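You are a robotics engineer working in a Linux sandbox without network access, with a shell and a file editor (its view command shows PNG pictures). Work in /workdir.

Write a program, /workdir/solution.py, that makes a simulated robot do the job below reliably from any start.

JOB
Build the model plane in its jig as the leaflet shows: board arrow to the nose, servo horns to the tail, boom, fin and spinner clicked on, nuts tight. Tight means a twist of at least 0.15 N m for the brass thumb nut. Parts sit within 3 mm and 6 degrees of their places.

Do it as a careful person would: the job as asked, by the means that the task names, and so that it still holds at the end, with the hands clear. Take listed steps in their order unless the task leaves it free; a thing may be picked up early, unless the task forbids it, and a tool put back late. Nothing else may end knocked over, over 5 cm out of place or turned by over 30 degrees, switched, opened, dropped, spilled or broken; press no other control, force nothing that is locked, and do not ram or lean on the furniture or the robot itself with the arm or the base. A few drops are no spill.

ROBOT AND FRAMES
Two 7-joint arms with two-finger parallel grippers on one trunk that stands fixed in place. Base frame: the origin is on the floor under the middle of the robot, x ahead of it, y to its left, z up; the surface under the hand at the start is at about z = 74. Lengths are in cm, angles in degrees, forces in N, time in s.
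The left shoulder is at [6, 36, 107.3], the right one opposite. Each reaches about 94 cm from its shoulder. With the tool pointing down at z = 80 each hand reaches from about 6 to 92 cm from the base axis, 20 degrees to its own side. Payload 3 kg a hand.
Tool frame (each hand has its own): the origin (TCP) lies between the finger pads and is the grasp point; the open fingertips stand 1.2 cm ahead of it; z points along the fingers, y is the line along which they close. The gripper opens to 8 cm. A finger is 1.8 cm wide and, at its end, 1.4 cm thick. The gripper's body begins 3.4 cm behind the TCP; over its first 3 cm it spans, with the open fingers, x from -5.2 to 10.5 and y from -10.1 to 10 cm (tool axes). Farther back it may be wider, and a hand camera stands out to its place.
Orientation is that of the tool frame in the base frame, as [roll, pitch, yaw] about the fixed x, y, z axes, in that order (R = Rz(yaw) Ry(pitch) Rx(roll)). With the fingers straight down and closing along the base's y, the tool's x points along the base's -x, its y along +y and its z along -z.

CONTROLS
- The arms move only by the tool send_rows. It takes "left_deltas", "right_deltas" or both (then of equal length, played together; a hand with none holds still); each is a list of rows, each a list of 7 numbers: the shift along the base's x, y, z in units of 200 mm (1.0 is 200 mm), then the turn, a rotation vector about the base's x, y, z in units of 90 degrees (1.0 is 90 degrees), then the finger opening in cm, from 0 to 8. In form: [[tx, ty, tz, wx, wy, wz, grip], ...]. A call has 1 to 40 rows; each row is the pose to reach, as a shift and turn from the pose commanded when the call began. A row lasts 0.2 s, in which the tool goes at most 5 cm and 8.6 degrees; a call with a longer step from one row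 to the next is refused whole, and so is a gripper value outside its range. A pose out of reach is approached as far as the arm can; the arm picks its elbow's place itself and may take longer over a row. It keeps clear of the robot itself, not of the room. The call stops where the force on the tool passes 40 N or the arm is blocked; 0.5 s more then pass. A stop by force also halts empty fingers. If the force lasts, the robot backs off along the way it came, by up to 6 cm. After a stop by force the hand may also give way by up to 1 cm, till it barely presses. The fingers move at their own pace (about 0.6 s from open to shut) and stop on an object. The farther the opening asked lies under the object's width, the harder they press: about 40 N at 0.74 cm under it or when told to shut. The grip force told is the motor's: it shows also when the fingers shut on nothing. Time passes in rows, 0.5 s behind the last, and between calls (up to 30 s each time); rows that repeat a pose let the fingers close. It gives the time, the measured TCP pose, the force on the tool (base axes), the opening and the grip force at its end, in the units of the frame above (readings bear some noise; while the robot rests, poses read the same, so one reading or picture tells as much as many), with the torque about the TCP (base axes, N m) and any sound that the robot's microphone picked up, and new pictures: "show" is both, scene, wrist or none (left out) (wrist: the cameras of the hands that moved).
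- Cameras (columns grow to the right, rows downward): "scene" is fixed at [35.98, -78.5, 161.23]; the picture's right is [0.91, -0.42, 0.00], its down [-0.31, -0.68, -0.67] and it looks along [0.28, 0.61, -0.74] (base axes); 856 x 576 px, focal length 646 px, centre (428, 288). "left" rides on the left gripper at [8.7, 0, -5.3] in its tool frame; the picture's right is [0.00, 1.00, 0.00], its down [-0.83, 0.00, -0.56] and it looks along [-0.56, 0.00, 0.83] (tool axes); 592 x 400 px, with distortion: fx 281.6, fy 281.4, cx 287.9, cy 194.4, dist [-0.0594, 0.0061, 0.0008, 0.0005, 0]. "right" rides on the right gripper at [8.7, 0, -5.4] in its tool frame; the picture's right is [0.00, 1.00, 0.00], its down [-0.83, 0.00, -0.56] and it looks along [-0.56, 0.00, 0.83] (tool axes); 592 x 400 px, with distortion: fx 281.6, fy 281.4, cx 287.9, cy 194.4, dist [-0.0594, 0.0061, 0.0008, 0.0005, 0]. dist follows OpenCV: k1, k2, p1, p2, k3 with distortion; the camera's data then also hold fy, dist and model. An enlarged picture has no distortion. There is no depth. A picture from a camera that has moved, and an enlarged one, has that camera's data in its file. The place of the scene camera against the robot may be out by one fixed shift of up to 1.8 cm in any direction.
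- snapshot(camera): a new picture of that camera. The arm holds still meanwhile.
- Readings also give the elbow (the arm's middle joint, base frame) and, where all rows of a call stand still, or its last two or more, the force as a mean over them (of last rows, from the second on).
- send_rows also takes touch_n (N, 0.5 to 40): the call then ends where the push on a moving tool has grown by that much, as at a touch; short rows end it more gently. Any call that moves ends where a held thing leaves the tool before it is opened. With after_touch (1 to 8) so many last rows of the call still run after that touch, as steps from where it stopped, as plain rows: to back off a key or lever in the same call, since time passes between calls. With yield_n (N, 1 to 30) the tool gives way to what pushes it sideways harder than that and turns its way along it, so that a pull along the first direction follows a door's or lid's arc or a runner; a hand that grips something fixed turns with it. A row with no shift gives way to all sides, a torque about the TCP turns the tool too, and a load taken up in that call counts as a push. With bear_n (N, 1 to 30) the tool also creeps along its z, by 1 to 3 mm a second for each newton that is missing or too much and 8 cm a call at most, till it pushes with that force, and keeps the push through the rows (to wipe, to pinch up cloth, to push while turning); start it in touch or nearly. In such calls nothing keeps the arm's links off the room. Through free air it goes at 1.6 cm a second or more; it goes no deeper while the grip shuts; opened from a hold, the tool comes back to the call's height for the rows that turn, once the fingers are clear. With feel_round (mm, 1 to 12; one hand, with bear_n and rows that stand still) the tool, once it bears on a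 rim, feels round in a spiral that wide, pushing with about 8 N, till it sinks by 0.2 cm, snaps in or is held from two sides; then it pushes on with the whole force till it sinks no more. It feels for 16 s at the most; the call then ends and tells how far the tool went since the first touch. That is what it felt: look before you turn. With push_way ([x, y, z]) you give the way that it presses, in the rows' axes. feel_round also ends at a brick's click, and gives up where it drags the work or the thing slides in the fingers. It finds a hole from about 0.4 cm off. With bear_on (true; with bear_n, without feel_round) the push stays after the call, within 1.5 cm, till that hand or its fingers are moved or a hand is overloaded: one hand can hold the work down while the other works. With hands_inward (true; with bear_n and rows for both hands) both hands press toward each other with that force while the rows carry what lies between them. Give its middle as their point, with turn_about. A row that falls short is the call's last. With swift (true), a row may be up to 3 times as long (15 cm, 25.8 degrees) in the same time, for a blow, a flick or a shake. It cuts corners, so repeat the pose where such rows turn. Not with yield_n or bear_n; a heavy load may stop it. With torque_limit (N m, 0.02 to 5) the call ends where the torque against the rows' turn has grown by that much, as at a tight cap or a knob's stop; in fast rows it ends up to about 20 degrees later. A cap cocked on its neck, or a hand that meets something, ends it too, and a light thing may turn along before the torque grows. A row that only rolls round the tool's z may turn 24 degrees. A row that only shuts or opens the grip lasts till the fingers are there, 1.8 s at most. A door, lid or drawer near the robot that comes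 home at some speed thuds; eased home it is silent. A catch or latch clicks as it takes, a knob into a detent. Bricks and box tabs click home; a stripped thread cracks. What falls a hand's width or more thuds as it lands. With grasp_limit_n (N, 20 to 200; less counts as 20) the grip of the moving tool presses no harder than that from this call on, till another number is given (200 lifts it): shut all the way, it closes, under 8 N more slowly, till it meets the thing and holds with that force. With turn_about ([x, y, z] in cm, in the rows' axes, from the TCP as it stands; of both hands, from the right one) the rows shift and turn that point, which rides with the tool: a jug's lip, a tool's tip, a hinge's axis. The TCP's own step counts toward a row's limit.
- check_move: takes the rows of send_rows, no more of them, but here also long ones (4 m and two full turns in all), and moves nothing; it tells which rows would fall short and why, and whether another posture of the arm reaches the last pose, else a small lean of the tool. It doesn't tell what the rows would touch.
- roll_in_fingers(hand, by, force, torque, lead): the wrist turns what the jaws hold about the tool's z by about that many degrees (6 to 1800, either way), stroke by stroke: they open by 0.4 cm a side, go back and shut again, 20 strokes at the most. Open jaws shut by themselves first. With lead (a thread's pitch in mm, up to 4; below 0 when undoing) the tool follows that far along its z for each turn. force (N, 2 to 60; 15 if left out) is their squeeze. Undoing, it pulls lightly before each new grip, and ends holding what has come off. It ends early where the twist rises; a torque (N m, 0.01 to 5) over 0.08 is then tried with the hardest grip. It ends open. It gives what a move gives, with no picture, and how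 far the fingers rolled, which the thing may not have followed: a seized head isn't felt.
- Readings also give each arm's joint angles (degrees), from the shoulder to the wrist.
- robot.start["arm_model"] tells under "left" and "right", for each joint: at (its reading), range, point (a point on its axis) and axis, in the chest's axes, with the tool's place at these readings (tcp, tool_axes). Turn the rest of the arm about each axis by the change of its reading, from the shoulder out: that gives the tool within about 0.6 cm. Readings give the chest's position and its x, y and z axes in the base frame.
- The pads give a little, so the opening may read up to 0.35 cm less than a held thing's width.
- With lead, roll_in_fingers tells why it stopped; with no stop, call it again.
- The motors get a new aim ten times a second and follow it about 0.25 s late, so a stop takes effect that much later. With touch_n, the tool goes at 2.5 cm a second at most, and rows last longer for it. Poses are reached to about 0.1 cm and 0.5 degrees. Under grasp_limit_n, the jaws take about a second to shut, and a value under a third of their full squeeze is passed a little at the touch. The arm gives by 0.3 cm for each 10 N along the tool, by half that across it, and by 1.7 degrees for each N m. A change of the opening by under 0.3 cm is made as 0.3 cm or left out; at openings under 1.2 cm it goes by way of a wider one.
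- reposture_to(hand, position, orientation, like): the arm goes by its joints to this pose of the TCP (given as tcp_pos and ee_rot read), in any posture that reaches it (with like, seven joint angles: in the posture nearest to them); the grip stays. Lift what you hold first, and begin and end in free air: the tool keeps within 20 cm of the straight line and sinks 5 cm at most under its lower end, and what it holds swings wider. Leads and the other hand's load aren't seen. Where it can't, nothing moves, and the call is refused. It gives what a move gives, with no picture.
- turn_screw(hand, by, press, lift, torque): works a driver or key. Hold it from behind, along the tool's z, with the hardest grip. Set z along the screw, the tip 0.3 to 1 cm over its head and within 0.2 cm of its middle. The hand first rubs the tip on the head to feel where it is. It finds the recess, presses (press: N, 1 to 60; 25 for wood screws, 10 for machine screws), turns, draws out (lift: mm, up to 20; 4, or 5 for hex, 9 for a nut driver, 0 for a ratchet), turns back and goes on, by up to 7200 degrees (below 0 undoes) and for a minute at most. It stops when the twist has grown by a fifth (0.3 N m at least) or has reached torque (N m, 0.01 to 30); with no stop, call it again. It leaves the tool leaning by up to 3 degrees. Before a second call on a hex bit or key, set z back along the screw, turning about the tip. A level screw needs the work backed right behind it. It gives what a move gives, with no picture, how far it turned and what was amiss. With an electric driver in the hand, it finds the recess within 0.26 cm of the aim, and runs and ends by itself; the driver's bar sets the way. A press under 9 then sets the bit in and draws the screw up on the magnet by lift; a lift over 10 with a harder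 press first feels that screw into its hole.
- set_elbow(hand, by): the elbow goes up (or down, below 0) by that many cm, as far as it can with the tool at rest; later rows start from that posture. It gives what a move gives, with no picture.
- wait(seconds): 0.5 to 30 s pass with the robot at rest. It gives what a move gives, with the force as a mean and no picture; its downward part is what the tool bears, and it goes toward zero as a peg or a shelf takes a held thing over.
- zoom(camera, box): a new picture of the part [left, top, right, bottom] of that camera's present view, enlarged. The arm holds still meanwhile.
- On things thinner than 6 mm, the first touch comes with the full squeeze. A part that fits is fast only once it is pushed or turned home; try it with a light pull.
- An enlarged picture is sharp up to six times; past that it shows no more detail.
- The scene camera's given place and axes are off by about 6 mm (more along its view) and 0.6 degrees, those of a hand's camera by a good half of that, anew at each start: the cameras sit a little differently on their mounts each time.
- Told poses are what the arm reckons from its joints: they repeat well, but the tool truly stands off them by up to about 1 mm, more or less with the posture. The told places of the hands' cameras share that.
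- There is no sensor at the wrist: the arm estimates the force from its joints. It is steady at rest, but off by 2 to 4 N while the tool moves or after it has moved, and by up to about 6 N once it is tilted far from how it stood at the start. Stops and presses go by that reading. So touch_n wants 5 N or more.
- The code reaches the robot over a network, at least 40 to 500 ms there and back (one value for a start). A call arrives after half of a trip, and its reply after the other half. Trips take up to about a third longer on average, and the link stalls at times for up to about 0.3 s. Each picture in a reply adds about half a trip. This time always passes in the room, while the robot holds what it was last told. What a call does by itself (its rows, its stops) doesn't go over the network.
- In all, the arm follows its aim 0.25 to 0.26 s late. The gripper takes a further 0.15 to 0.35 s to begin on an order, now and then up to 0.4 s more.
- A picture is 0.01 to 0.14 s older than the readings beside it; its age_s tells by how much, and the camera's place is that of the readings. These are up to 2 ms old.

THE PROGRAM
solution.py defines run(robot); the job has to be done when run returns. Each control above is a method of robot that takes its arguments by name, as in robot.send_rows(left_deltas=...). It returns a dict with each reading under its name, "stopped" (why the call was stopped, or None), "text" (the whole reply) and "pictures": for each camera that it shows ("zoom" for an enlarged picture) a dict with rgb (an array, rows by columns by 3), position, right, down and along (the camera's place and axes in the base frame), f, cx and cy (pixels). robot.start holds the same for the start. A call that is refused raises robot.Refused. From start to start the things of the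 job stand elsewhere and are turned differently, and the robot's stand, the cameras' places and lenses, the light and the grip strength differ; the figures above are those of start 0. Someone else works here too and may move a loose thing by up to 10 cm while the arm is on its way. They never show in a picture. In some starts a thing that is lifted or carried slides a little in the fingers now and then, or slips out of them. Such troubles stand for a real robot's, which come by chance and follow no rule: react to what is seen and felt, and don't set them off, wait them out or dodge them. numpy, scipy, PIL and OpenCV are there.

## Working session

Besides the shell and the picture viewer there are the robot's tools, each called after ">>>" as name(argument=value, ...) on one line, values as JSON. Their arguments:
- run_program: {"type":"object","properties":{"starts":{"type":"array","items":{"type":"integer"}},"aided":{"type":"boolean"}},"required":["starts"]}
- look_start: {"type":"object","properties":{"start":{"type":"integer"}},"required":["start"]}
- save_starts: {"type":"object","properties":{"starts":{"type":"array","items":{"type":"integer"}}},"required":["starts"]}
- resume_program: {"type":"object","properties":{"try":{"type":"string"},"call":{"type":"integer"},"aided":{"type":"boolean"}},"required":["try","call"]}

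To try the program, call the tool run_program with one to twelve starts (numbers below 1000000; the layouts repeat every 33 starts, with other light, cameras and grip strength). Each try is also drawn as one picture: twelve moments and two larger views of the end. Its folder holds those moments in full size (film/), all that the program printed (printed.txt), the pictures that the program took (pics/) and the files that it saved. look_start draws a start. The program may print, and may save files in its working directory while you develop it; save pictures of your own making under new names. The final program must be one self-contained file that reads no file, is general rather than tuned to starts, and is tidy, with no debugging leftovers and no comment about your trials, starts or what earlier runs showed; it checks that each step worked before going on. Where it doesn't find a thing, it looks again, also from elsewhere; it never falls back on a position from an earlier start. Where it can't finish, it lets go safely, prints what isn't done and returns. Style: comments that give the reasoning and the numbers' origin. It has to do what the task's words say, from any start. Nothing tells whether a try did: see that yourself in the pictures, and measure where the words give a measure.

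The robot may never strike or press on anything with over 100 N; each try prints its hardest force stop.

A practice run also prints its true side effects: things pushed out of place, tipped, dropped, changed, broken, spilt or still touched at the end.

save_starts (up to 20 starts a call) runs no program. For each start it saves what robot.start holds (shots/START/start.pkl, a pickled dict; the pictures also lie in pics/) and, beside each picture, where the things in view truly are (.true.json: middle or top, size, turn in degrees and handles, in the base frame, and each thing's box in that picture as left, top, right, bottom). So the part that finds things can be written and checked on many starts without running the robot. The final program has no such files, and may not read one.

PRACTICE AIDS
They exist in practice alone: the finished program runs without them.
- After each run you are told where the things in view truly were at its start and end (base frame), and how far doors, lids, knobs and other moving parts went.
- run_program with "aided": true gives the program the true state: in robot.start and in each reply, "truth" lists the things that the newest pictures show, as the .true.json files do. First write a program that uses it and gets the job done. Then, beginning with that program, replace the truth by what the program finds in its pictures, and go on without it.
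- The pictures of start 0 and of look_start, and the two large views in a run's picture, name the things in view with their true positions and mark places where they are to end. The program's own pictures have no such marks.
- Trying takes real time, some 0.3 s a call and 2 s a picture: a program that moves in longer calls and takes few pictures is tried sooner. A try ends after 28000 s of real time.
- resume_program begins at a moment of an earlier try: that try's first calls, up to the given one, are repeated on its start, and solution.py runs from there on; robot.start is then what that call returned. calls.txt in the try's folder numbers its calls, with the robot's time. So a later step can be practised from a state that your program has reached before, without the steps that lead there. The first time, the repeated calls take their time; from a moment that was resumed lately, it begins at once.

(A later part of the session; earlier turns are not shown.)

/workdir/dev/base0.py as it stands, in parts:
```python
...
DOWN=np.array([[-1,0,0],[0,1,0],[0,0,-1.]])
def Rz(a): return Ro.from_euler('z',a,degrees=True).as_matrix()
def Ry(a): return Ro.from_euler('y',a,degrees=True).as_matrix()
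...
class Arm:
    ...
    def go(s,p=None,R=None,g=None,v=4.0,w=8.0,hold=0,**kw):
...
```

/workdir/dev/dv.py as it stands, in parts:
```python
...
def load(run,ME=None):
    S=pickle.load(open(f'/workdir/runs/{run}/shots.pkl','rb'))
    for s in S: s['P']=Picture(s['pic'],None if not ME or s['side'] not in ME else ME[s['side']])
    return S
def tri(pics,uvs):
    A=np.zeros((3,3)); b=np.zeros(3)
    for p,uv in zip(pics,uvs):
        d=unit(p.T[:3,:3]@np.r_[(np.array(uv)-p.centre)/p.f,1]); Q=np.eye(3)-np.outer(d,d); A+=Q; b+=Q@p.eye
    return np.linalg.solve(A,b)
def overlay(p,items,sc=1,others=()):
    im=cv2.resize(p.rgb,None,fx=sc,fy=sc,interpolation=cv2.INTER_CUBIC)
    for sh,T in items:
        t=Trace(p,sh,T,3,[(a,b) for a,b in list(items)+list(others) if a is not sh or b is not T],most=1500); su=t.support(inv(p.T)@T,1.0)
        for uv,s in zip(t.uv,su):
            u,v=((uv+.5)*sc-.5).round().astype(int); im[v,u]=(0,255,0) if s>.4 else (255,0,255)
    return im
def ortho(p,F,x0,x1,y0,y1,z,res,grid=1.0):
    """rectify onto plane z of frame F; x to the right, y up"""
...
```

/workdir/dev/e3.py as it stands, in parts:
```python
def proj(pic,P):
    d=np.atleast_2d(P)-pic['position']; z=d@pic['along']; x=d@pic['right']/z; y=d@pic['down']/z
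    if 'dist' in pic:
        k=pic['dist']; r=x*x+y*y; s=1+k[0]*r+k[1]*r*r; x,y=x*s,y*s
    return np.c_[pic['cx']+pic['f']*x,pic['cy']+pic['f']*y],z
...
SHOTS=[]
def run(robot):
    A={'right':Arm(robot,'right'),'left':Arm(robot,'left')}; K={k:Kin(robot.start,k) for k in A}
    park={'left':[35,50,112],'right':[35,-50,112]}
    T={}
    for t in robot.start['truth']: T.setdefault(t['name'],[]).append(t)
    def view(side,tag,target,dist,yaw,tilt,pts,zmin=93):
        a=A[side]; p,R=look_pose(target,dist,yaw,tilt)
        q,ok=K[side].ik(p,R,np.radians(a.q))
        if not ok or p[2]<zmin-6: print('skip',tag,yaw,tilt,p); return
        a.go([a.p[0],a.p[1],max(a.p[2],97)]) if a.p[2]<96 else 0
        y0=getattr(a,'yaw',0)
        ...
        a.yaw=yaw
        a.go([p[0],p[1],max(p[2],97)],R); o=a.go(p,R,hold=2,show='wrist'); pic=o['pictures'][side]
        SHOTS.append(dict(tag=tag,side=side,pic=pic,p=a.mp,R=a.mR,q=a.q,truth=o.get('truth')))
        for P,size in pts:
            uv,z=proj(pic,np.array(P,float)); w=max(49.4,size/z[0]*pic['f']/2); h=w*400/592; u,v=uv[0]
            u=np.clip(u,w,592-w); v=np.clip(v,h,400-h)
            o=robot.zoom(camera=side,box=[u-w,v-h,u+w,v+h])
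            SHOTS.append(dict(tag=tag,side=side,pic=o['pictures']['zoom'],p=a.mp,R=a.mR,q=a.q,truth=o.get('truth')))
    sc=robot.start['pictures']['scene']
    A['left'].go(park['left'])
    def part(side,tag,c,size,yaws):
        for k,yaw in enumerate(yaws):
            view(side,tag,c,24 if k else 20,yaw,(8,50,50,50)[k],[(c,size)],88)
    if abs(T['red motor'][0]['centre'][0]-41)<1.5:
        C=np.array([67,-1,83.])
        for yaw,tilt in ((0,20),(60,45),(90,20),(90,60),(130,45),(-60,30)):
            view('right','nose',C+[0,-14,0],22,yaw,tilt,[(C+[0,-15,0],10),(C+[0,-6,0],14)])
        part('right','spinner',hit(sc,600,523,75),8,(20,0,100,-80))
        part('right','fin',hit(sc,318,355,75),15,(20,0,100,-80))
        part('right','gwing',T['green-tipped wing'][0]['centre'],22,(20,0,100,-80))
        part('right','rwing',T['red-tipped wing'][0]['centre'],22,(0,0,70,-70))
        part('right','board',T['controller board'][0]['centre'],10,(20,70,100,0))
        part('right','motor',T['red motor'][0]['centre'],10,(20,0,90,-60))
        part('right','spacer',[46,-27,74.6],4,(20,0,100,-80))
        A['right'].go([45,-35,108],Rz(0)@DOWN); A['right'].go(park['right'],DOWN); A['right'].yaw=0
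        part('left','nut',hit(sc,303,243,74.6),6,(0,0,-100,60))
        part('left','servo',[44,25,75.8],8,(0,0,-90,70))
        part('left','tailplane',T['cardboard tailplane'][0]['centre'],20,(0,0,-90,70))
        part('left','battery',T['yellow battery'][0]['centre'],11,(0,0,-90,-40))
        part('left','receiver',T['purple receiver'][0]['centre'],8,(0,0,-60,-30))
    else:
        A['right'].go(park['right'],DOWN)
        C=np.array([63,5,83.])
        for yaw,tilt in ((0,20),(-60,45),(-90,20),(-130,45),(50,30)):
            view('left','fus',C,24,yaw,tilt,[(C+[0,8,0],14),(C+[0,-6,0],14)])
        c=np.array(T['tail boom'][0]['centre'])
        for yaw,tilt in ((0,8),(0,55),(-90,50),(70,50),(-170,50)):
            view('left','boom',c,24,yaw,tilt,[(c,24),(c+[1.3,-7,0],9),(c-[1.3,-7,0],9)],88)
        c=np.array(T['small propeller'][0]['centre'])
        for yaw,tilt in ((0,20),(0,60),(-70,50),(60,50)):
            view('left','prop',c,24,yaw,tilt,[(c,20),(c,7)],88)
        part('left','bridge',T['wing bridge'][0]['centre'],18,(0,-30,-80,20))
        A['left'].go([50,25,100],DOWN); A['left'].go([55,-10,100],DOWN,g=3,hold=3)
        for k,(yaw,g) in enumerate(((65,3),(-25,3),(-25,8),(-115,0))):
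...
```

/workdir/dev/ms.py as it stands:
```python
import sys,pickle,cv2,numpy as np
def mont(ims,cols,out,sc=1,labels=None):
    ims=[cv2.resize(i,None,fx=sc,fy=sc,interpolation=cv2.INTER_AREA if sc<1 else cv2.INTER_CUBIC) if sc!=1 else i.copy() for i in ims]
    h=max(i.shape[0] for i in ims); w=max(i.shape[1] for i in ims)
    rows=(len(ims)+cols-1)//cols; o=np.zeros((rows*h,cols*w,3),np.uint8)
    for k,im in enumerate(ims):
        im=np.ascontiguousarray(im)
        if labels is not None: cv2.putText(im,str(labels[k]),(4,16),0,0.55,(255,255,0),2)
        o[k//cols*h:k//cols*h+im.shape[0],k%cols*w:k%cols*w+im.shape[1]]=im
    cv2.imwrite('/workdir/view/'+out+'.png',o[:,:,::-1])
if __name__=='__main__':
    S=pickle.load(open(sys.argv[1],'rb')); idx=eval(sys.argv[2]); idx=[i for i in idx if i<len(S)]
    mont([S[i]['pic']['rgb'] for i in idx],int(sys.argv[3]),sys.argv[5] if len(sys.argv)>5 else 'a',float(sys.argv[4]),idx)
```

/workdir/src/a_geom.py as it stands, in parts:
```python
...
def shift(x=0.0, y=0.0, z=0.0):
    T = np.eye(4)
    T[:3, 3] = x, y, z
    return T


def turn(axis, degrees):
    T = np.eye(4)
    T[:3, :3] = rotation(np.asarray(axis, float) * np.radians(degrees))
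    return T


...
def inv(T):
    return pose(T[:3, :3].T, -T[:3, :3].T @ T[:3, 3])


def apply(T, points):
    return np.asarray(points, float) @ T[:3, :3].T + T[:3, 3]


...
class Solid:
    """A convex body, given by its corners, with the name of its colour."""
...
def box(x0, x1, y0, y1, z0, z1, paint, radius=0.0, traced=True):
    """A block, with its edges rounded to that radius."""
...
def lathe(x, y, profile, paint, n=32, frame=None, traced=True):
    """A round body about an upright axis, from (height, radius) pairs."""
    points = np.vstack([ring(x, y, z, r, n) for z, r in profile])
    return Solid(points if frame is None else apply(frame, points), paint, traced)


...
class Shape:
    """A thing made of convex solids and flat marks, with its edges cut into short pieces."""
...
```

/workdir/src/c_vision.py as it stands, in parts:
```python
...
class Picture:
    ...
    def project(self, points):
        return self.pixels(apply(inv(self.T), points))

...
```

View /workdir/view/a.png

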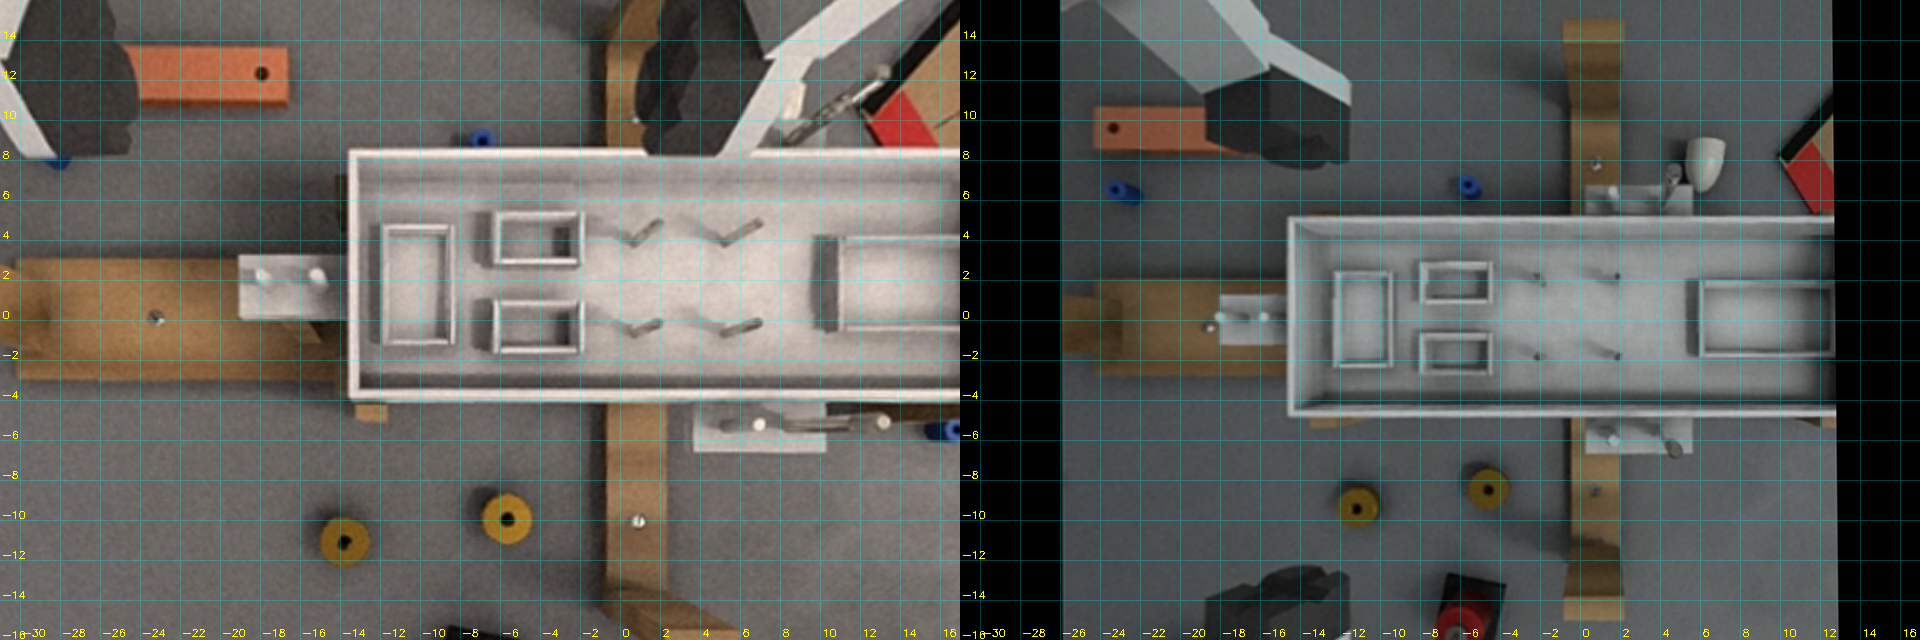

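```bash
cd /workdir; python3 - <<'EOF'
s=open('dev/e3.py').read()
s=s[:s.index("    sc=robot.start")].replace("park={'left':[35,50,112],'right':[35,-50,112]}","park={'left':[38,34,112],'right':[38,-40,112]}")+'''
    sc=robot.start['pictures']['scene']
    A['left'].go(park['left'])
    F=lambda x,y,z: np.array([67.1+y,-3.5-x,74+z])
    for yaw,tilt in ((0,25),(45,45),(90,12),(90,55),(135,40),(20,65)):
        view('right','nose',F(13,0,8),21,yaw,tilt,[(F(14.5,0,8),10),(F(9,0,7.5),10),(F(3,-5.6,9.5),10),(F(11,0,4),20)],95)
    for yaw,tilt in ((0,25),(50,40),(90,12),(-40,45)):
        view('right','mid',F(0,0,8),21,yaw,tilt,[(F(0,0,8),8),(F(-6,0,7.5),9),(F(3,5.6,9.5),10)],95)
    r=A['right']; r.go([50,-25,105],DOWN); r.yaw=0
    l=A['left']
    r.go([52,-16,104],Rz(90)@Ry(-30)@DOWN)
    for k,(yaw,g) in enumerate(((0,2),(-90,2),(-90,8),(-180,8))):
        if k==3: l.go(None,Rz(-135)@DOWN)
        l.go([52,12,97],Rz(yaw)@DOWN,g=g,hold=5); o=robot.snapshot(camera='right'); pic=o['pictures']['right']
        SHOTS.append(dict(tag='hand',side='right',pic=pic,p=l.mp,R=l.mR,q=l.q,gap=l.gap))
        uv,z=proj(pic,l.mp+[0,0,2]); w=12/z[0]*pic['f']/2; h=w*400/592; u,v=uv[0]
        o=robot.zoom(camera='right',box=[u-w,v-h,u+w,v+h]); SHOTS.append(dict(tag='hand',side='right',pic=o['pictures']['zoom'],p=l.mp,R=l.mR,q=l.q,gap=l.gap))
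    l.go(None,Rz(-90)@DOWN); l.go(None,DOWN)
    r.go(park['right'],DOWN)
    for g in (8,5,2,0):
        o=l.go(None,None,g,hold=6,show='wrist'); SHOTS.append(dict(tag='fing',side='left',pic=o['pictures']['left'],p=l.mp,R=l.mR,q=l.q,gap=l.gap))
        u=288+g*15+15; o=robot.zoom(camera='left',box=[u-100,260,u+100,395]); SHOTS.append(dict(tag='fing',side='left',pic=o['pictures']['zoom'],p=l.mp,R=l.mR,q=l.q,gap=l.gap))
    l.g=8
    for yaw,tilt in ((0,25),(-50,40),(-90,12),(-130,45),(45,45)):
        view('left','tail',F(-12,0,8),21,yaw,tilt,[(F(-15.5,0,8),8),(F(-8,0,7.5),10),(F(-26,0,3),18)],95)
    pickle.dump(SHOTS,open('shots.pkl','wb'))
    print([(i,s['tag']) for i,s in enumerate(SHOTS) if i==0 or SHOTS[i-1]['tag']!=s['tag']])
'''
open('dev/e5.py','w').write(s)
EOF
cat dev/base0.py dev/kin0.py dev/e5.py > solution.py
```

```text
(no output)
```

>>> run_program(starts=[3], aided=true)

```text
start 3: the program ran to its end; ended at 116 s after 123 calls; force stops 0; side effects: none; picture: runs/011_start3/film.png
truly, at the start (base frame, cm): yellow battery middle [59.0, 50.6, 75.1], turned -63.0 degrees; purple receiver middle [45.3, 21.2, 74.9], turned -129.0 degrees; tail servo middle [68.1, 48.9, 75.8], turned -128.0 degrees; tail servo middle [38.8, 20.4, 75.8], turned 142.0 degrees; blue spacer middle [79.1, 35.6, 74.6], turned 164.0 degrees; blue spacer middle [75.2, 24.7, 74.6], turned 65.0 degrees; blue spacer middle [75.5, 3.5, 74.6], turned -87.0 degrees; blue spacer middle [61.5, -19.6, 74.6], turned 111.0 degrees; controller board middle [65.0, -28.5, 74.5], turned -25.0 degrees; cardboard tailplane middle [60.1, 36.8, 74.6], turned 143.0 degrees; green-tipped wing middle [49.1, -29.0, 75.5], turned -100.0 degrees; red-tipped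 wing middle [80.8, -22.1, 75.5], turned 32.0 degrees; wing bridge middle [79.2, 19.8, 74.4], turned -1.0 degrees; red motor middle [49.5, 3.6, 76.7], turned -12.0 degrees; small propeller middle [81.2, 47.3, 74.5], turned -60.0 degrees; tail boom middle [92.4, 26.0, 75.0], turned -65.0 degrees
truly, at the end (base frame, cm): yellow battery middle [59.0, 50.6, 75.1], turned -63.0 degrees; purple receiver middle [45.3, 21.2, 74.9], turned -129.0 degrees; tail servo middle [68.1, 48.9, 75.8], turned -128.0 degrees; blue spacer middle [79.1, 35.6, 74.6], turned 164.0 degrees; blue spacer middle [75.2, 24.7, 74.6], turned 65.0 degrees; blue spacer middle [75.5, 3.5, 74.6], turned -87.0 degrees; blue spacer middle [61.5, -19.6, 74.6], turned 111.0 degrees; controller board middle [65.0, -28.5, 74.5], turned -25.0 degrees; cardboard tailplane middle [60.1, 36.8, 74.6], turned 143.0 degrees; green-tipped wing middle [49.1, -29.0, 75.5], turned -100.0 degrees; red-tipped wing middle [80.8, -22.1, 75.5], turned 32.0 degrees; wing bridge middle [79.2, 19.8, 74.4], turned -1.0 degrees; red motor middle [49.5, 3.6, 76.7], turned -12.0 degrees; small propeller middle [81.2, 47.3, 74.5], turned -60.0 degrees; tail boom middle [92.4, 26.0, 75.0], turned -65.0 degrees; cardboard fin middle [64.2, -38.4, 74.6], turned 129.0 degrees
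[(0, 'nose'), (30, 'mid'), (46, 'hand'), (54, 'fing'), (62, 'tail')]
```

```bash
cd /workdir; python3 dev/ms.py runs/011_start3/shots.pkl "[1,6,11,16,21,26,8,36,37,46,47,48,49,57,61,67]" 4 0.8
```

```text
(no output)
```

View /workdir/view/a.png

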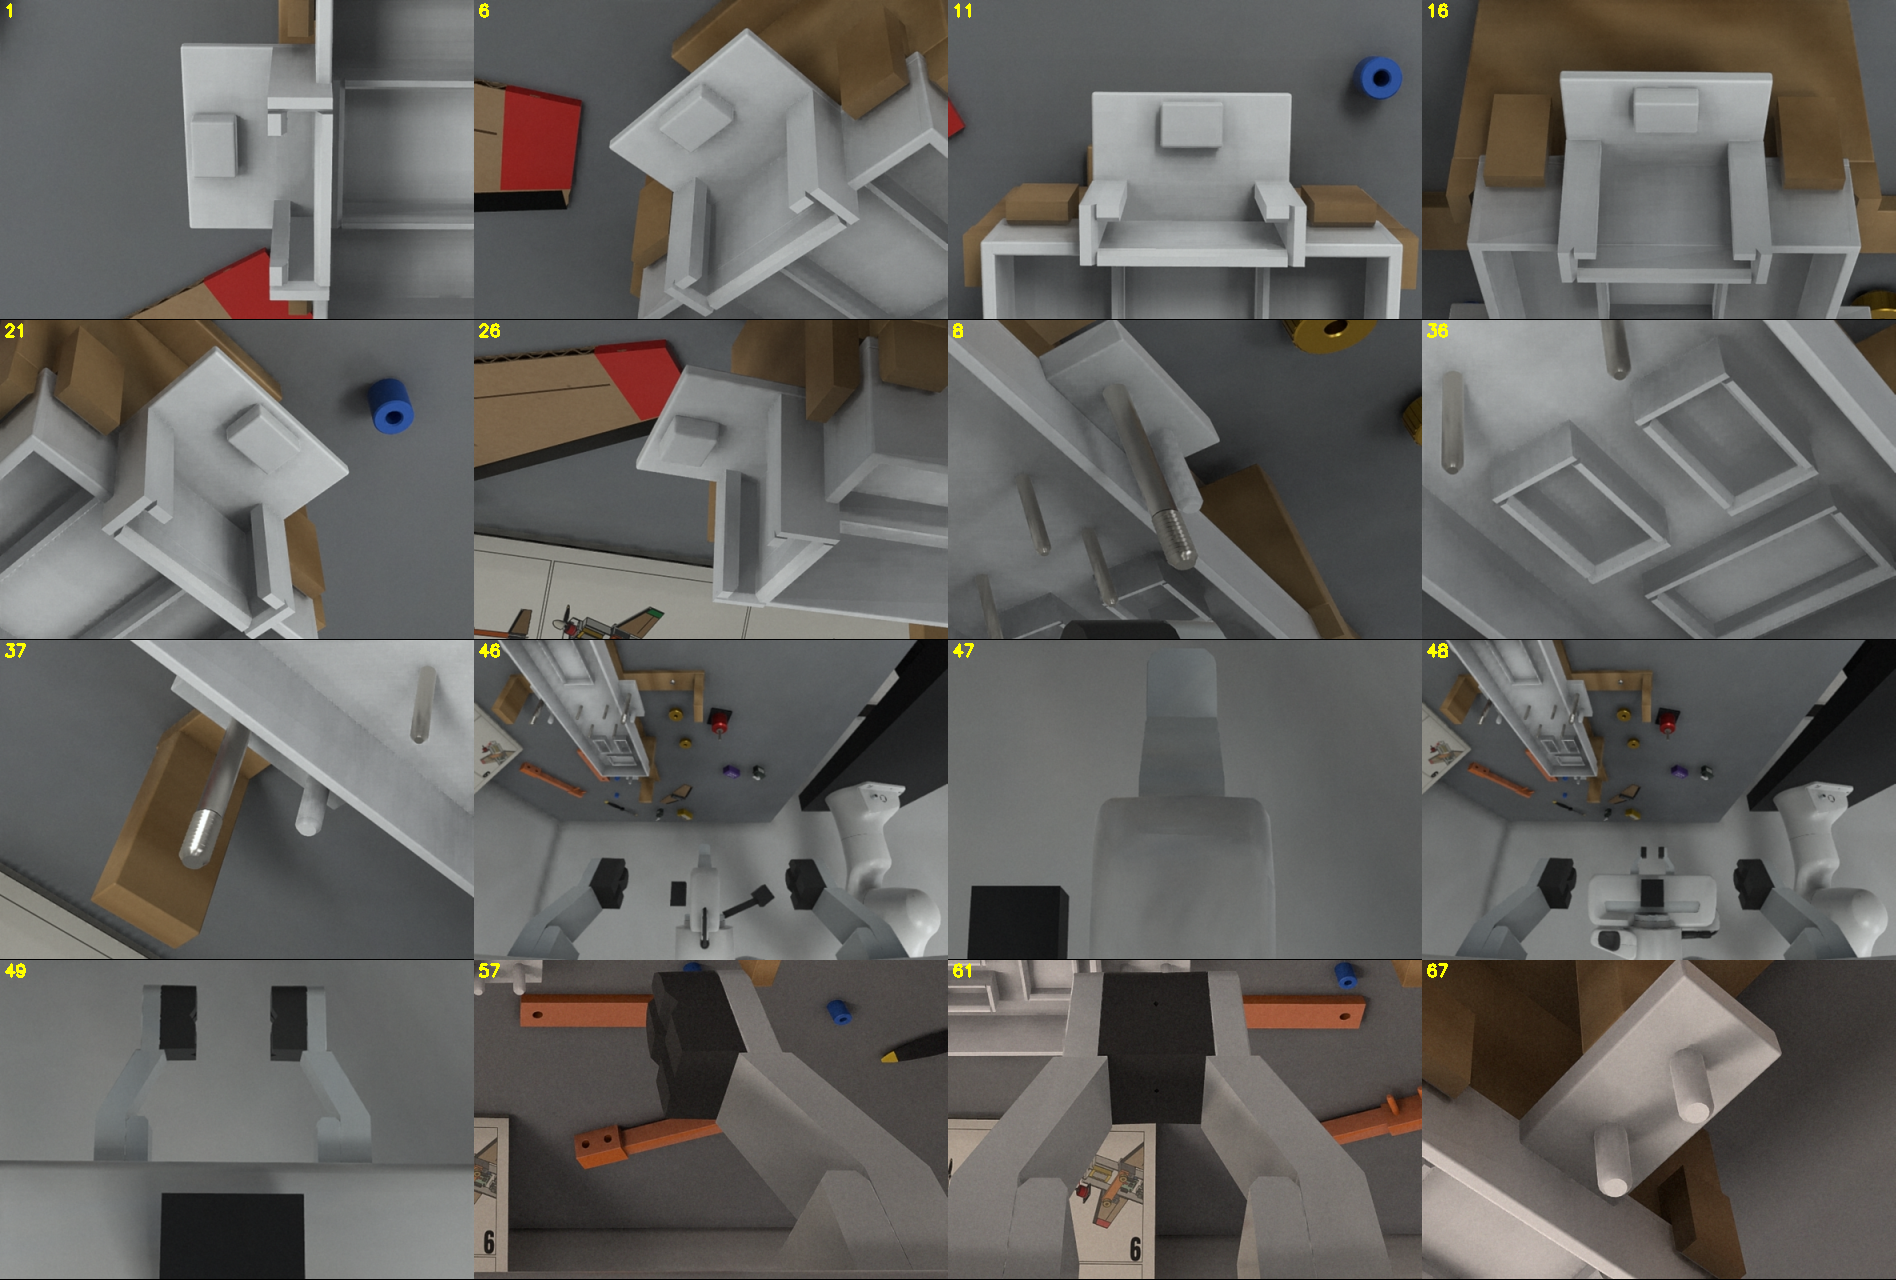

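```bash
cd /workdir; cat > dev/m3.py <<'EOF'
exec(open('/workdir/dev/dv.py').read())
F,ME,_=pickle.load(open('/workdir/dev/cal3.pkl','rb'))
F=shift(67.1,-3.5,74)@turn(Z,-90)
S=load('011_start3',ME)
cell={k:(j%4*473.6,j//4*320) for j,k in enumerate([1,6,11,16,21,26,8,36,37,46,47,48,49,57,61,67])}
def T(name,*a):
    P=[S[i]['P'] for i,_,_ in a]; uv=[((u-cell[i][0])/.8,(v-cell[i][1])/.8) for i,u,v in a]
    p=tri(P,uv); print(name,apply(inv(F),p),[round(float(np.linalg.norm(q.project(p)-w)),1) for q,w in zip(P,uv)])
T('shelf front stbd top',(11,1291,95),(6,748,35),(16,1772,78),(21,348,471))
T('shelf front port top',(11,1093,94),(6,611,146),(16,1561,78),(21,217,353))
T('rest top front stbd',(11,1222,103),(6,705,93),(16,1698,103))
T('rest top back port',(11,1161,147),(6,686,148),(16,1634,131))
T('side top back stbd outer',(11,1305,265),(6,857,219),(16,1769,281),(21,257,637))
T('side top front port outer',(11,1080,202),(6,666,289),(16,1560,249),(21,148,497))
T('lip top inner front stbd',(11,1265,205),(16,1734,256))
T('lip top inner back stbd',(11,1265,220),(6,796,211))
S7=load('007_start3',ME)
for nm,a in dict(stud=[(1,730,210),(9,619,883-640)],).items(): pass
ims=[ortho(S[35]['P'],F,-13,5,-7,7,z,.025) for z in (7.8,)]+[ortho(S[70]['P'],F,-19,-1,-7,7,7.8,.025)]
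mont(ims,2,'a')
print([ (i,s['tag']) for i,s in enumerate(S) if 'dist' in s['pic']])
EOF
python3 dev/m3.py
```

```text
shelf front stbd top [15.927 -2.307  6.797] [1.7, 3.7, 1.6, 1.8]
shelf front port top [15.941  2.238  6.842] [0.3, 0.8, 0.8, 0.4]
rest top front stbd [15.738 -0.741  7.313] [3.2, 3.5, 1.7]
rest top back port [14.844  0.673  7.352] [3.0, 4.4, 1.7]
side top back stbd outer [12.733 -2.345 10.022] [1.7, 4.0, 2.9, 2.8]
side top front port outer [13.954  2.231  9.988] [2.6, 2.6, 2.0, 1.2]
lip top inner front stbd [13.969 -1.499 10.101] [0.4, 0.3]
lip top inner back stbd [13.644 -1.504  9.95 ] [1.1, 1.1]
[(0, 'nose'), (5, 'nose'), (10, 'nose'), (15, 'nose'), (20, 'nose'), (25, 'nose'), (30, 'mid'), (34, 'mid'), (38, 'mid'), (42, 'mid'), (46, 'hand'), (48, 'hand'), (50, 'hand'), (52, 'hand'), (54, 'fing'), (56, 'fing'), (58, 'fing'), (60, 'fing'), (62, 'tail'), (66, 'tail'), (70, 'tail'), (74, 'tail'), (78, 'tail')]
```

```bash
cd /workdir; cat > dev/m4.py <<'EOF'
exec(open('/workdir/dev/dv.py').read())
_,ME,_=pickle.load(open('/workdir/dev/cal3.pkl','rb'))
F=shift(67.1,-3.5,74)@turn(Z,-90)
S=[s for s in load('011_start3',ME)+load('007_start3',ME) if s['tag'] not in('hand','fing')]
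def pocket(x,y,a,b,t,z0,z1,c,ch):
    out=[]
    for k in range(4):
        h,w=(a,b) if k%2==0 else (b,a); e=t if k%2==0 else 0
        pts=[(u,v,z) for v in (-w-e,w+e) for u,z in ((h,z0),(h+t,z0),(h+t,z1),(h+c,z1),(h,z1-ch))]
        out.append(Solid(apply(shift(x,y,0)@turn(Z,90*k),pts),'white'))
    return out
def peg(x,y,r,z0,z1,rt,c): return lathe(x,y,[(z0,r),(z1-c,r),(z1,rt)],'white',16)
par=dict(L=13.,W=4.5,H=9.2,w=.3,B=6.5,Fl=6.8,
 rx=-10.5,ra=1.18,rb=2.08,rh=7.8,sx=-5.9,sy=1.7,sa=1.38,sb=.72,sh=7.9,bx=9.,ba=3.18,bb=1.58,bh=7.8,t=.25,c=.15,ch=.25,
 p0=-1.9,p1=1.9,py=1.9,pr=.18,ph=9.2,prt=.08,pc=.2,
 w0=.3,w1=5.6,wy=6.5,wz0=6.5,wz1=7.3,gx=1.6,gy=5.6,gr=.3,gh=9.3,grt=.2,gc=.15,ux=4.1,uy=5.6,ur=.3,uh=12.3,urt=.2,uc=.15,
 t0=-17.8,ty=1.15,tz0=6.5,tz1=7.3,q0=-14.4,q1=-16.6,qr=.3,qh=9.1,qrt=.2,qc=.15,
 nx=15.93,ny=2.27,r0=14.84,r1=15.74,ry=.7,rz=7.33,s0=12.7,s1=13.95,si=1.97,sz=10.,l0=13.55,ly=1.5,lc=.15)
def build(p,parts='all'):
    globals().update({'_'+k:v for k,v in p.items()})
    o=[box(-_L,_L,_W-_w,_W,_B,_H,'white'),box(-_L,_L,-_W,_w-_W,_B,_H,'white'),box(-_L,_w-_L,_w-_W,_W-_w,_B,_H,'white'),box(_L-_w,_L,_w-_W,_W-_w,_B,_H,'white'),box(-_L+.1,_L-.1,-_W+.1,_W-.1,_B,_Fl,'white',traced=False)]
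    o+=pocket(_rx,0,_ra,_rb,_t,_Fl,_rh,_c,_ch)+pocket(_bx,0,_ba,_bb,_t,_Fl,_bh,_c,_ch)
    for s in (-1,1):
        o+=pocket(_sx,s*_sy,_sa,_sb,_t,_Fl,_sh,_c,_ch)+[peg(x,s*_py,_pr,_Fl,_ph,_prt,_pc) for x in (_p0,_p1)]
        o+=[box(_w0,_w1,s*_W,s*_wy,_wz0,_wz1,'white'),peg(_gx,s*_gy,_gr,_wz1,_gh,_grt,_gc),peg(_ux,s*_uy,_ur,_wz1,_uh,_urt,_uc)]
        o+=[box(_s0,_s1,s*_si,s*_ny,_Fl,_sz,'white'),box(_l0,_s1,s*_ly,s*_si,_Fl,_sz,'white')]
    o+=[box(_t0,-_L,-_ty,_ty,_tz0,_tz1,'white')]+[peg(x,0,_qr,_tz1,_qh,_qrt,_qc) for x in (_q0,_q1)]
    o+=[box(_L,_nx,-_ny,_ny,_B,_Fl,'white'),box(_r0,_r1,-_ry,_ry,_Fl,_rz,'white'),box(_s0,_L,-_si,_si,_H,_sz,'white')]
    return Shape(o,step=.12)
if __name__=='__main__':
    if os.path.exists('/workdir/dev/fus.pkl'): par.update(pickle.load(open('/workdir/dev/fus.pkl','rb')))
    exec(sys.argv[1])
    sh=build(par); pickle.dump(par,open('/workdir/dev/fus.pkl','wb'))
    mont([overlay(S[i]['P'],[(sh,F)]) for i in eval(sys.argv[2])],3,'a')
EOF
sed -i 's/if s>.4 else (255,0,255)/if s>.4 else (255,0,0); im[v,min(u+1,im.shape[1]-1)]=im[v,u]/' dev/dv.py
time python3 dev/m4.py "g=dict(T=F,shots=S,me={'left':'left','right':'right'})" "[2,8,35,36,51,52]"
```

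```text
real	0m1.012s
user	0m1.292s
sys	0m0.194s
```

View /workdir/view/a.png

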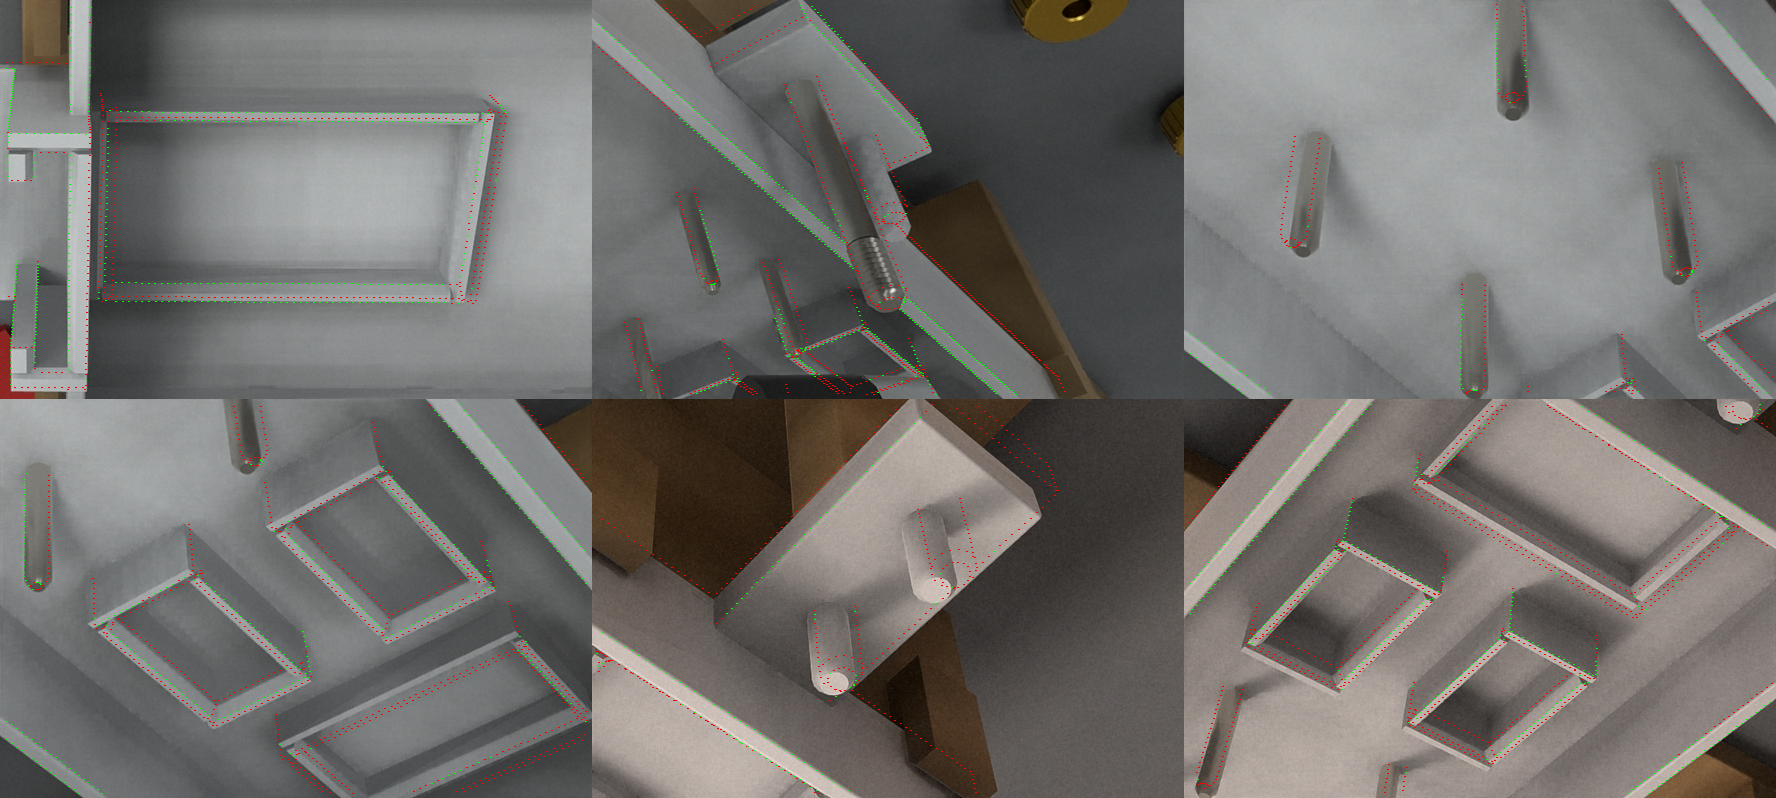

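```bash
cd /workdir; time python3 dev/m4.py "
par.update(t0=-17.4,q1=-16.4,rx=-10.4,bx=9.15,p0=-1.8,p1=1.8,py=1.8,ph=9.3,ch=.35,c=.17,wz1=7.1,gh=9.2,uy=5.5,gy=5.5,ux=4.05,gx=1.5,s0=12.72)
g=dict(T=F,shots=S,me={'left':'left','right':'right'})
sd=(9,9,1e-4,1e-5,1e-5,1)
bundle(build,par,'H rx sx sy bx p0 p1 py w0 w1 wy wz1 gx gy ux uy t0 ty tz1 q0 q1'.split(),[g],ME,sig=(5,4,3),jit=.03,pose_sd=sd)
bundle(build,par,[k for k in par if k not in 'L W Fl w t c ch pr gr ur qr prt pc grt gc urt uc qrt qc lc'.split()],[g],ME,sig=(3,2.5,2),jit=.03,pose_sd=sd)
bundle(build,par,[k for k in par if k not in 'Fl lc'.split()],[g],ME,sig=(2,1.5,1.2,1.2),jit=.03,pose_sd=sd)
F=g['T']; print(show(F),[show(m) for m in ME.values()]); pickle.dump((F,ME,0),open('/workdir/dev/cal3b.pkl','wb'))
" "[16,8,35,36,51,52]" | tail -6
```

```text
sigma 2: rms 0.69 px, matched 0.72
sigma 1.5: rms 0.56 px, matched 0.69
sigma 1.2: rms 0.50 px, matched 0.68
sigma 1.2: rms 0.52 px, matched 0.68
{'L': 13.003, 'W': 4.502, 'H': 9.129, 'w': 0.283, 'B': 6.587, 'rx': -10.413, 'ra': 1.145, 'rb': 2.044, 'rh': 7.451, 'sx': -5.81, 'sy': 1.7, 'sa': 1.447, 'sb': 0.715, 'sh': 7.853, 'bx': 9.201, 'ba': 3.158, 'bb': 1.556, 'bh': 7.654, 't': 0.27, 'c': 0.117, 'ch': 0.186, 'p0': -1.808, 'p1': 1.794, 'py': 1.801, 'pr': 0.198, 'ph': 9.255, 'prt': 0.103, 'pc': 0.172, 'w0': 0.312, 'w1': 5.5, 'wy': 6.503, 'wz0': 6.581, 'wz1': 7.324, 'gx': 1.598, 'gy': 5.501, 'gr': 0.303, 'gh': 9.254, 'grt': 0.193, 'gc': 0.065, 'ux': 3.994, 'uy': 5.501, 'ur': 0.279, 'uh': 12.157, 'urt': 0.205, 'uc': 0.154, 't0': -17.402, 'ty': 1.196, 'tz0': 6.574, 'tz1': 7.326, 'q0': -14.214, 'q1': -16.217, 'qr': 0.299, 'qh': 8.949, 'qrt': 0.21, 'qc': 0.116, 'nx': 16.01, 'ny': 2.304, 'r0': 14.833, 'r1': 15.756, 'ry': 0.685, 'rz': 7.315, 's0': 12.689, 's1': 13.956,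 'si': 2.066, 'sz': 9.948, 'l0': 13.577, 'ly': 1.486}
[ 67.106  -3.484  74.001   0.033  -0.019 -90.011] [array([-0.069,  0.285, -0.438,  0.161, -0.127,  0.321]), array([-0.211, -0.086, -0.74 , -0.064,  0.184, -0.415])]
real	1m35.280s
user	3m5.419s
sys	0m2.565s
```

View /workdir/view/a.png

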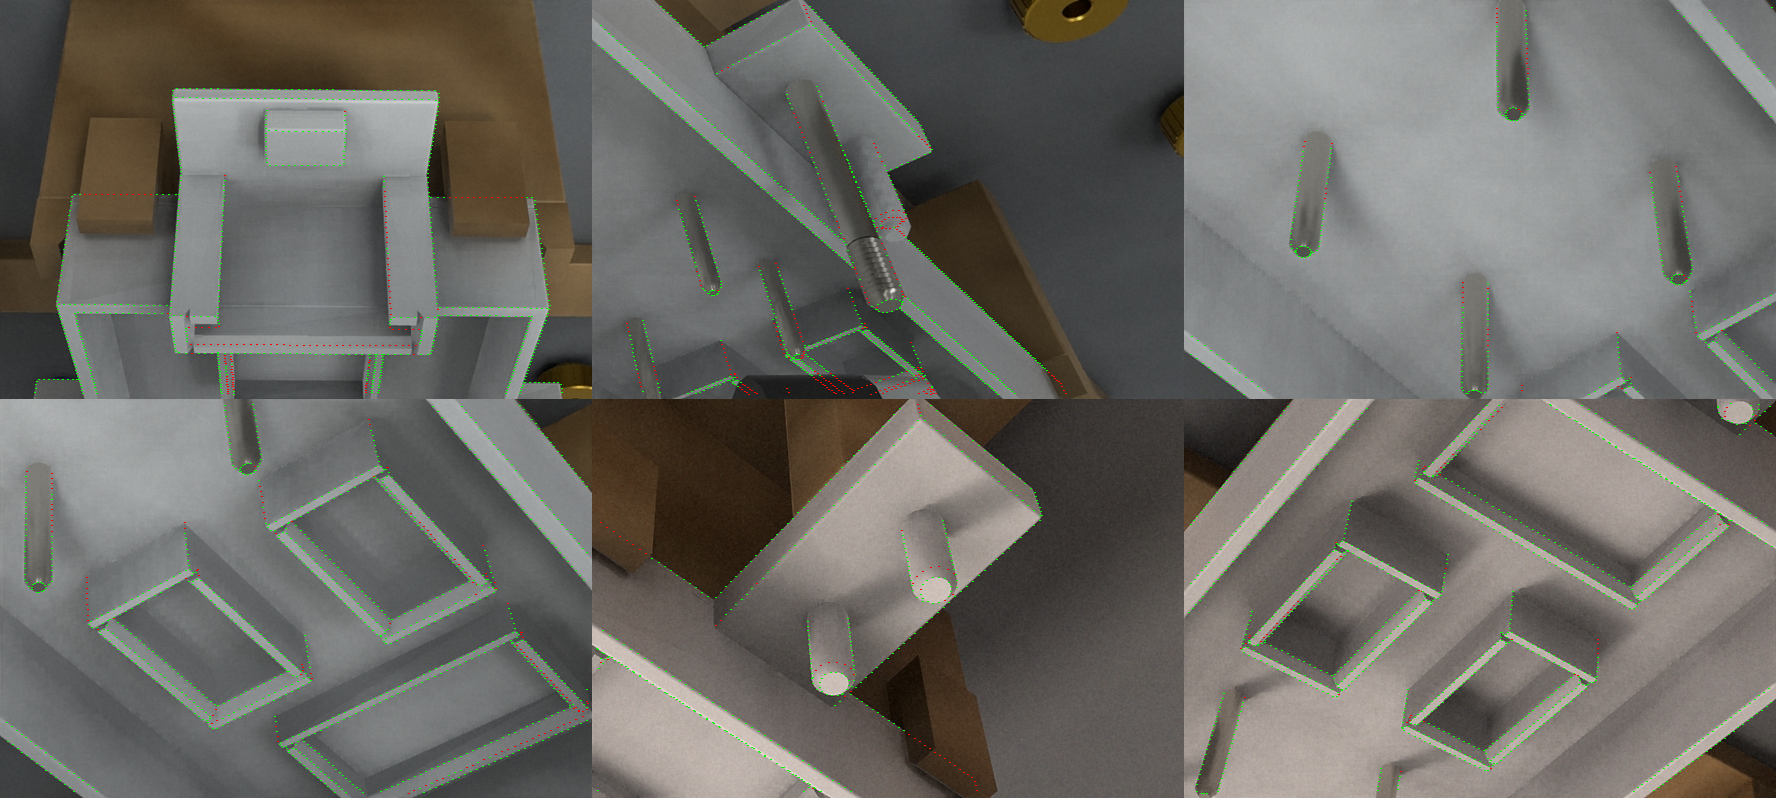

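```bash
cd /workdir; export OPENBLAS_NUM_THREADS=1; sed -i '1i import os; os.environ["OPENBLAS_NUM_THREADS"]="1"' dev/dv.py
cat > dev/m5.py <<'EOF'
exec(open('/workdir/dev/dv.py').read())
F,ME,_=pickle.load(open('/workdir/dev/cal3b.pkl','rb'))
S=[s for s in load('011_start3',ME)+load('007_start3',ME) if s['tag'] not in('hand','fing')]
src=open('/workdir/dev/m4.py').read(); exec(src[src.index('def pocket'):src.index("if __name__")]); fus=build(pickle.load(open('/workdir/dev/fus.pkl','rb')))
par=dict(b0=-30.,b1=14.6,bw=3.,bh=.8,c0=-.9,c1=2.1,cw=15.,ch=.8,wi=13.8,wh=7.3,tp0=-30.,tp1=-28.8,tw=1.5,th=7.3,
  r0=-12.9,r1=-11.7,rw=5.4,f0=11.7,f1=12.9,ki=4.55,kh=7.6,e0=-14.,e1=-13.05,y0=2.7,y1=4.2,eh=7.6,n0=13.05,n1=14.,m0=-15.8,m1=-14.6,mw=.8,ez=5.5)
def build(p):
    globals().update({'_'+k:v for k,v in p.items()}); w='wood'
    o=[box(_b0,_b1,-_bw,_bw,0,_bh,w),box(_c0,_c1,-_cw,_cw,0,_ch,w),box(_tp0,_tp1,-_tw,_tw,_bh,_th,w),box(_r0,_r1,-_rw,_rw,_bh,6.58,w),box(_f0,_f1,-_rw,_rw,_bh,6.58,w),box(_m0,_m1,-_mw,_mw,_bh,6.58,w)]
    for s in (-1,1):
        o+=[box(_c0,_c1,s*_wi,s*_cw,_ch,_wh,w),box(_r0,_r1,s*_ki,s*_rw,6.58,_kh,w),box(_f0,_f1,s*_ki,s*_rw,6.58,_kh,w),box(_e0,_e1,s*_y0,s*_y1,_ez,_eh,w),box(_n0,_n1,s*_y0,s*_y1,_ez,_eh,w)]
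    return Shape(o,step=.15)
if os.path.exists('/workdir/dev/jig.pkl'): par.update(pickle.load(open('/workdir/dev/jig.pkl','rb')))
g=dict(T=F,shots=S,me={'left':'left','right':'right'},others=[(fus,F)])
exec(sys.argv[1]); sh=build(par); pickle.dump(par,open('/workdir/dev/jig.pkl','wb'))
mont([overlay(S[i]['P'],[(sh,F)],others=[(fus,F)]) for i in eval(sys.argv[2])],3,'a')
EOF
python3 dev/m5.py "bundle(build,par,list(par),[g],ME,sig=(7,5,3,2),cams=False,pose_sd=[1e-5]*6)" "[19,9,53,61,66+25,66+33]"
```

```text
sigma 7: rms 1.86 px, matched 0.77
sigma 5: rms 1.22 px, matched 0.76
sigma 3: rms 0.93 px, matched 0.71
sigma 2: rms 0.78 px, matched 0.67
{'b0': -29.961, 'b1': 13.995, 'bw': 2.991, 'bh': 0.746, 'c0': -0.775, 'c1': 2.18, 'cw': 14.588, 'ch': 0.729, 'wi': 13.409, 'wh': 7.305, 'tp0': -29.38, 'tp1': -28.226, 'tw': 1.578, 'th': 7.307, 'r0': -12.78, 'r1': -11.612, 'rw': 5.195, 'f0': 11.629, 'f1': 12.777, 'ki': 4.479, 'kh': 7.658, 'e0': -13.612, 'e1': -12.807, 'y0': 2.799, 'y1': 4.208, 'eh': 7.656, 'n0': 12.809, 'n1': 13.605, 'm0': -15.983, 'm1': -14.83, 'mw': 1.19, 'ez': 5.161}
```

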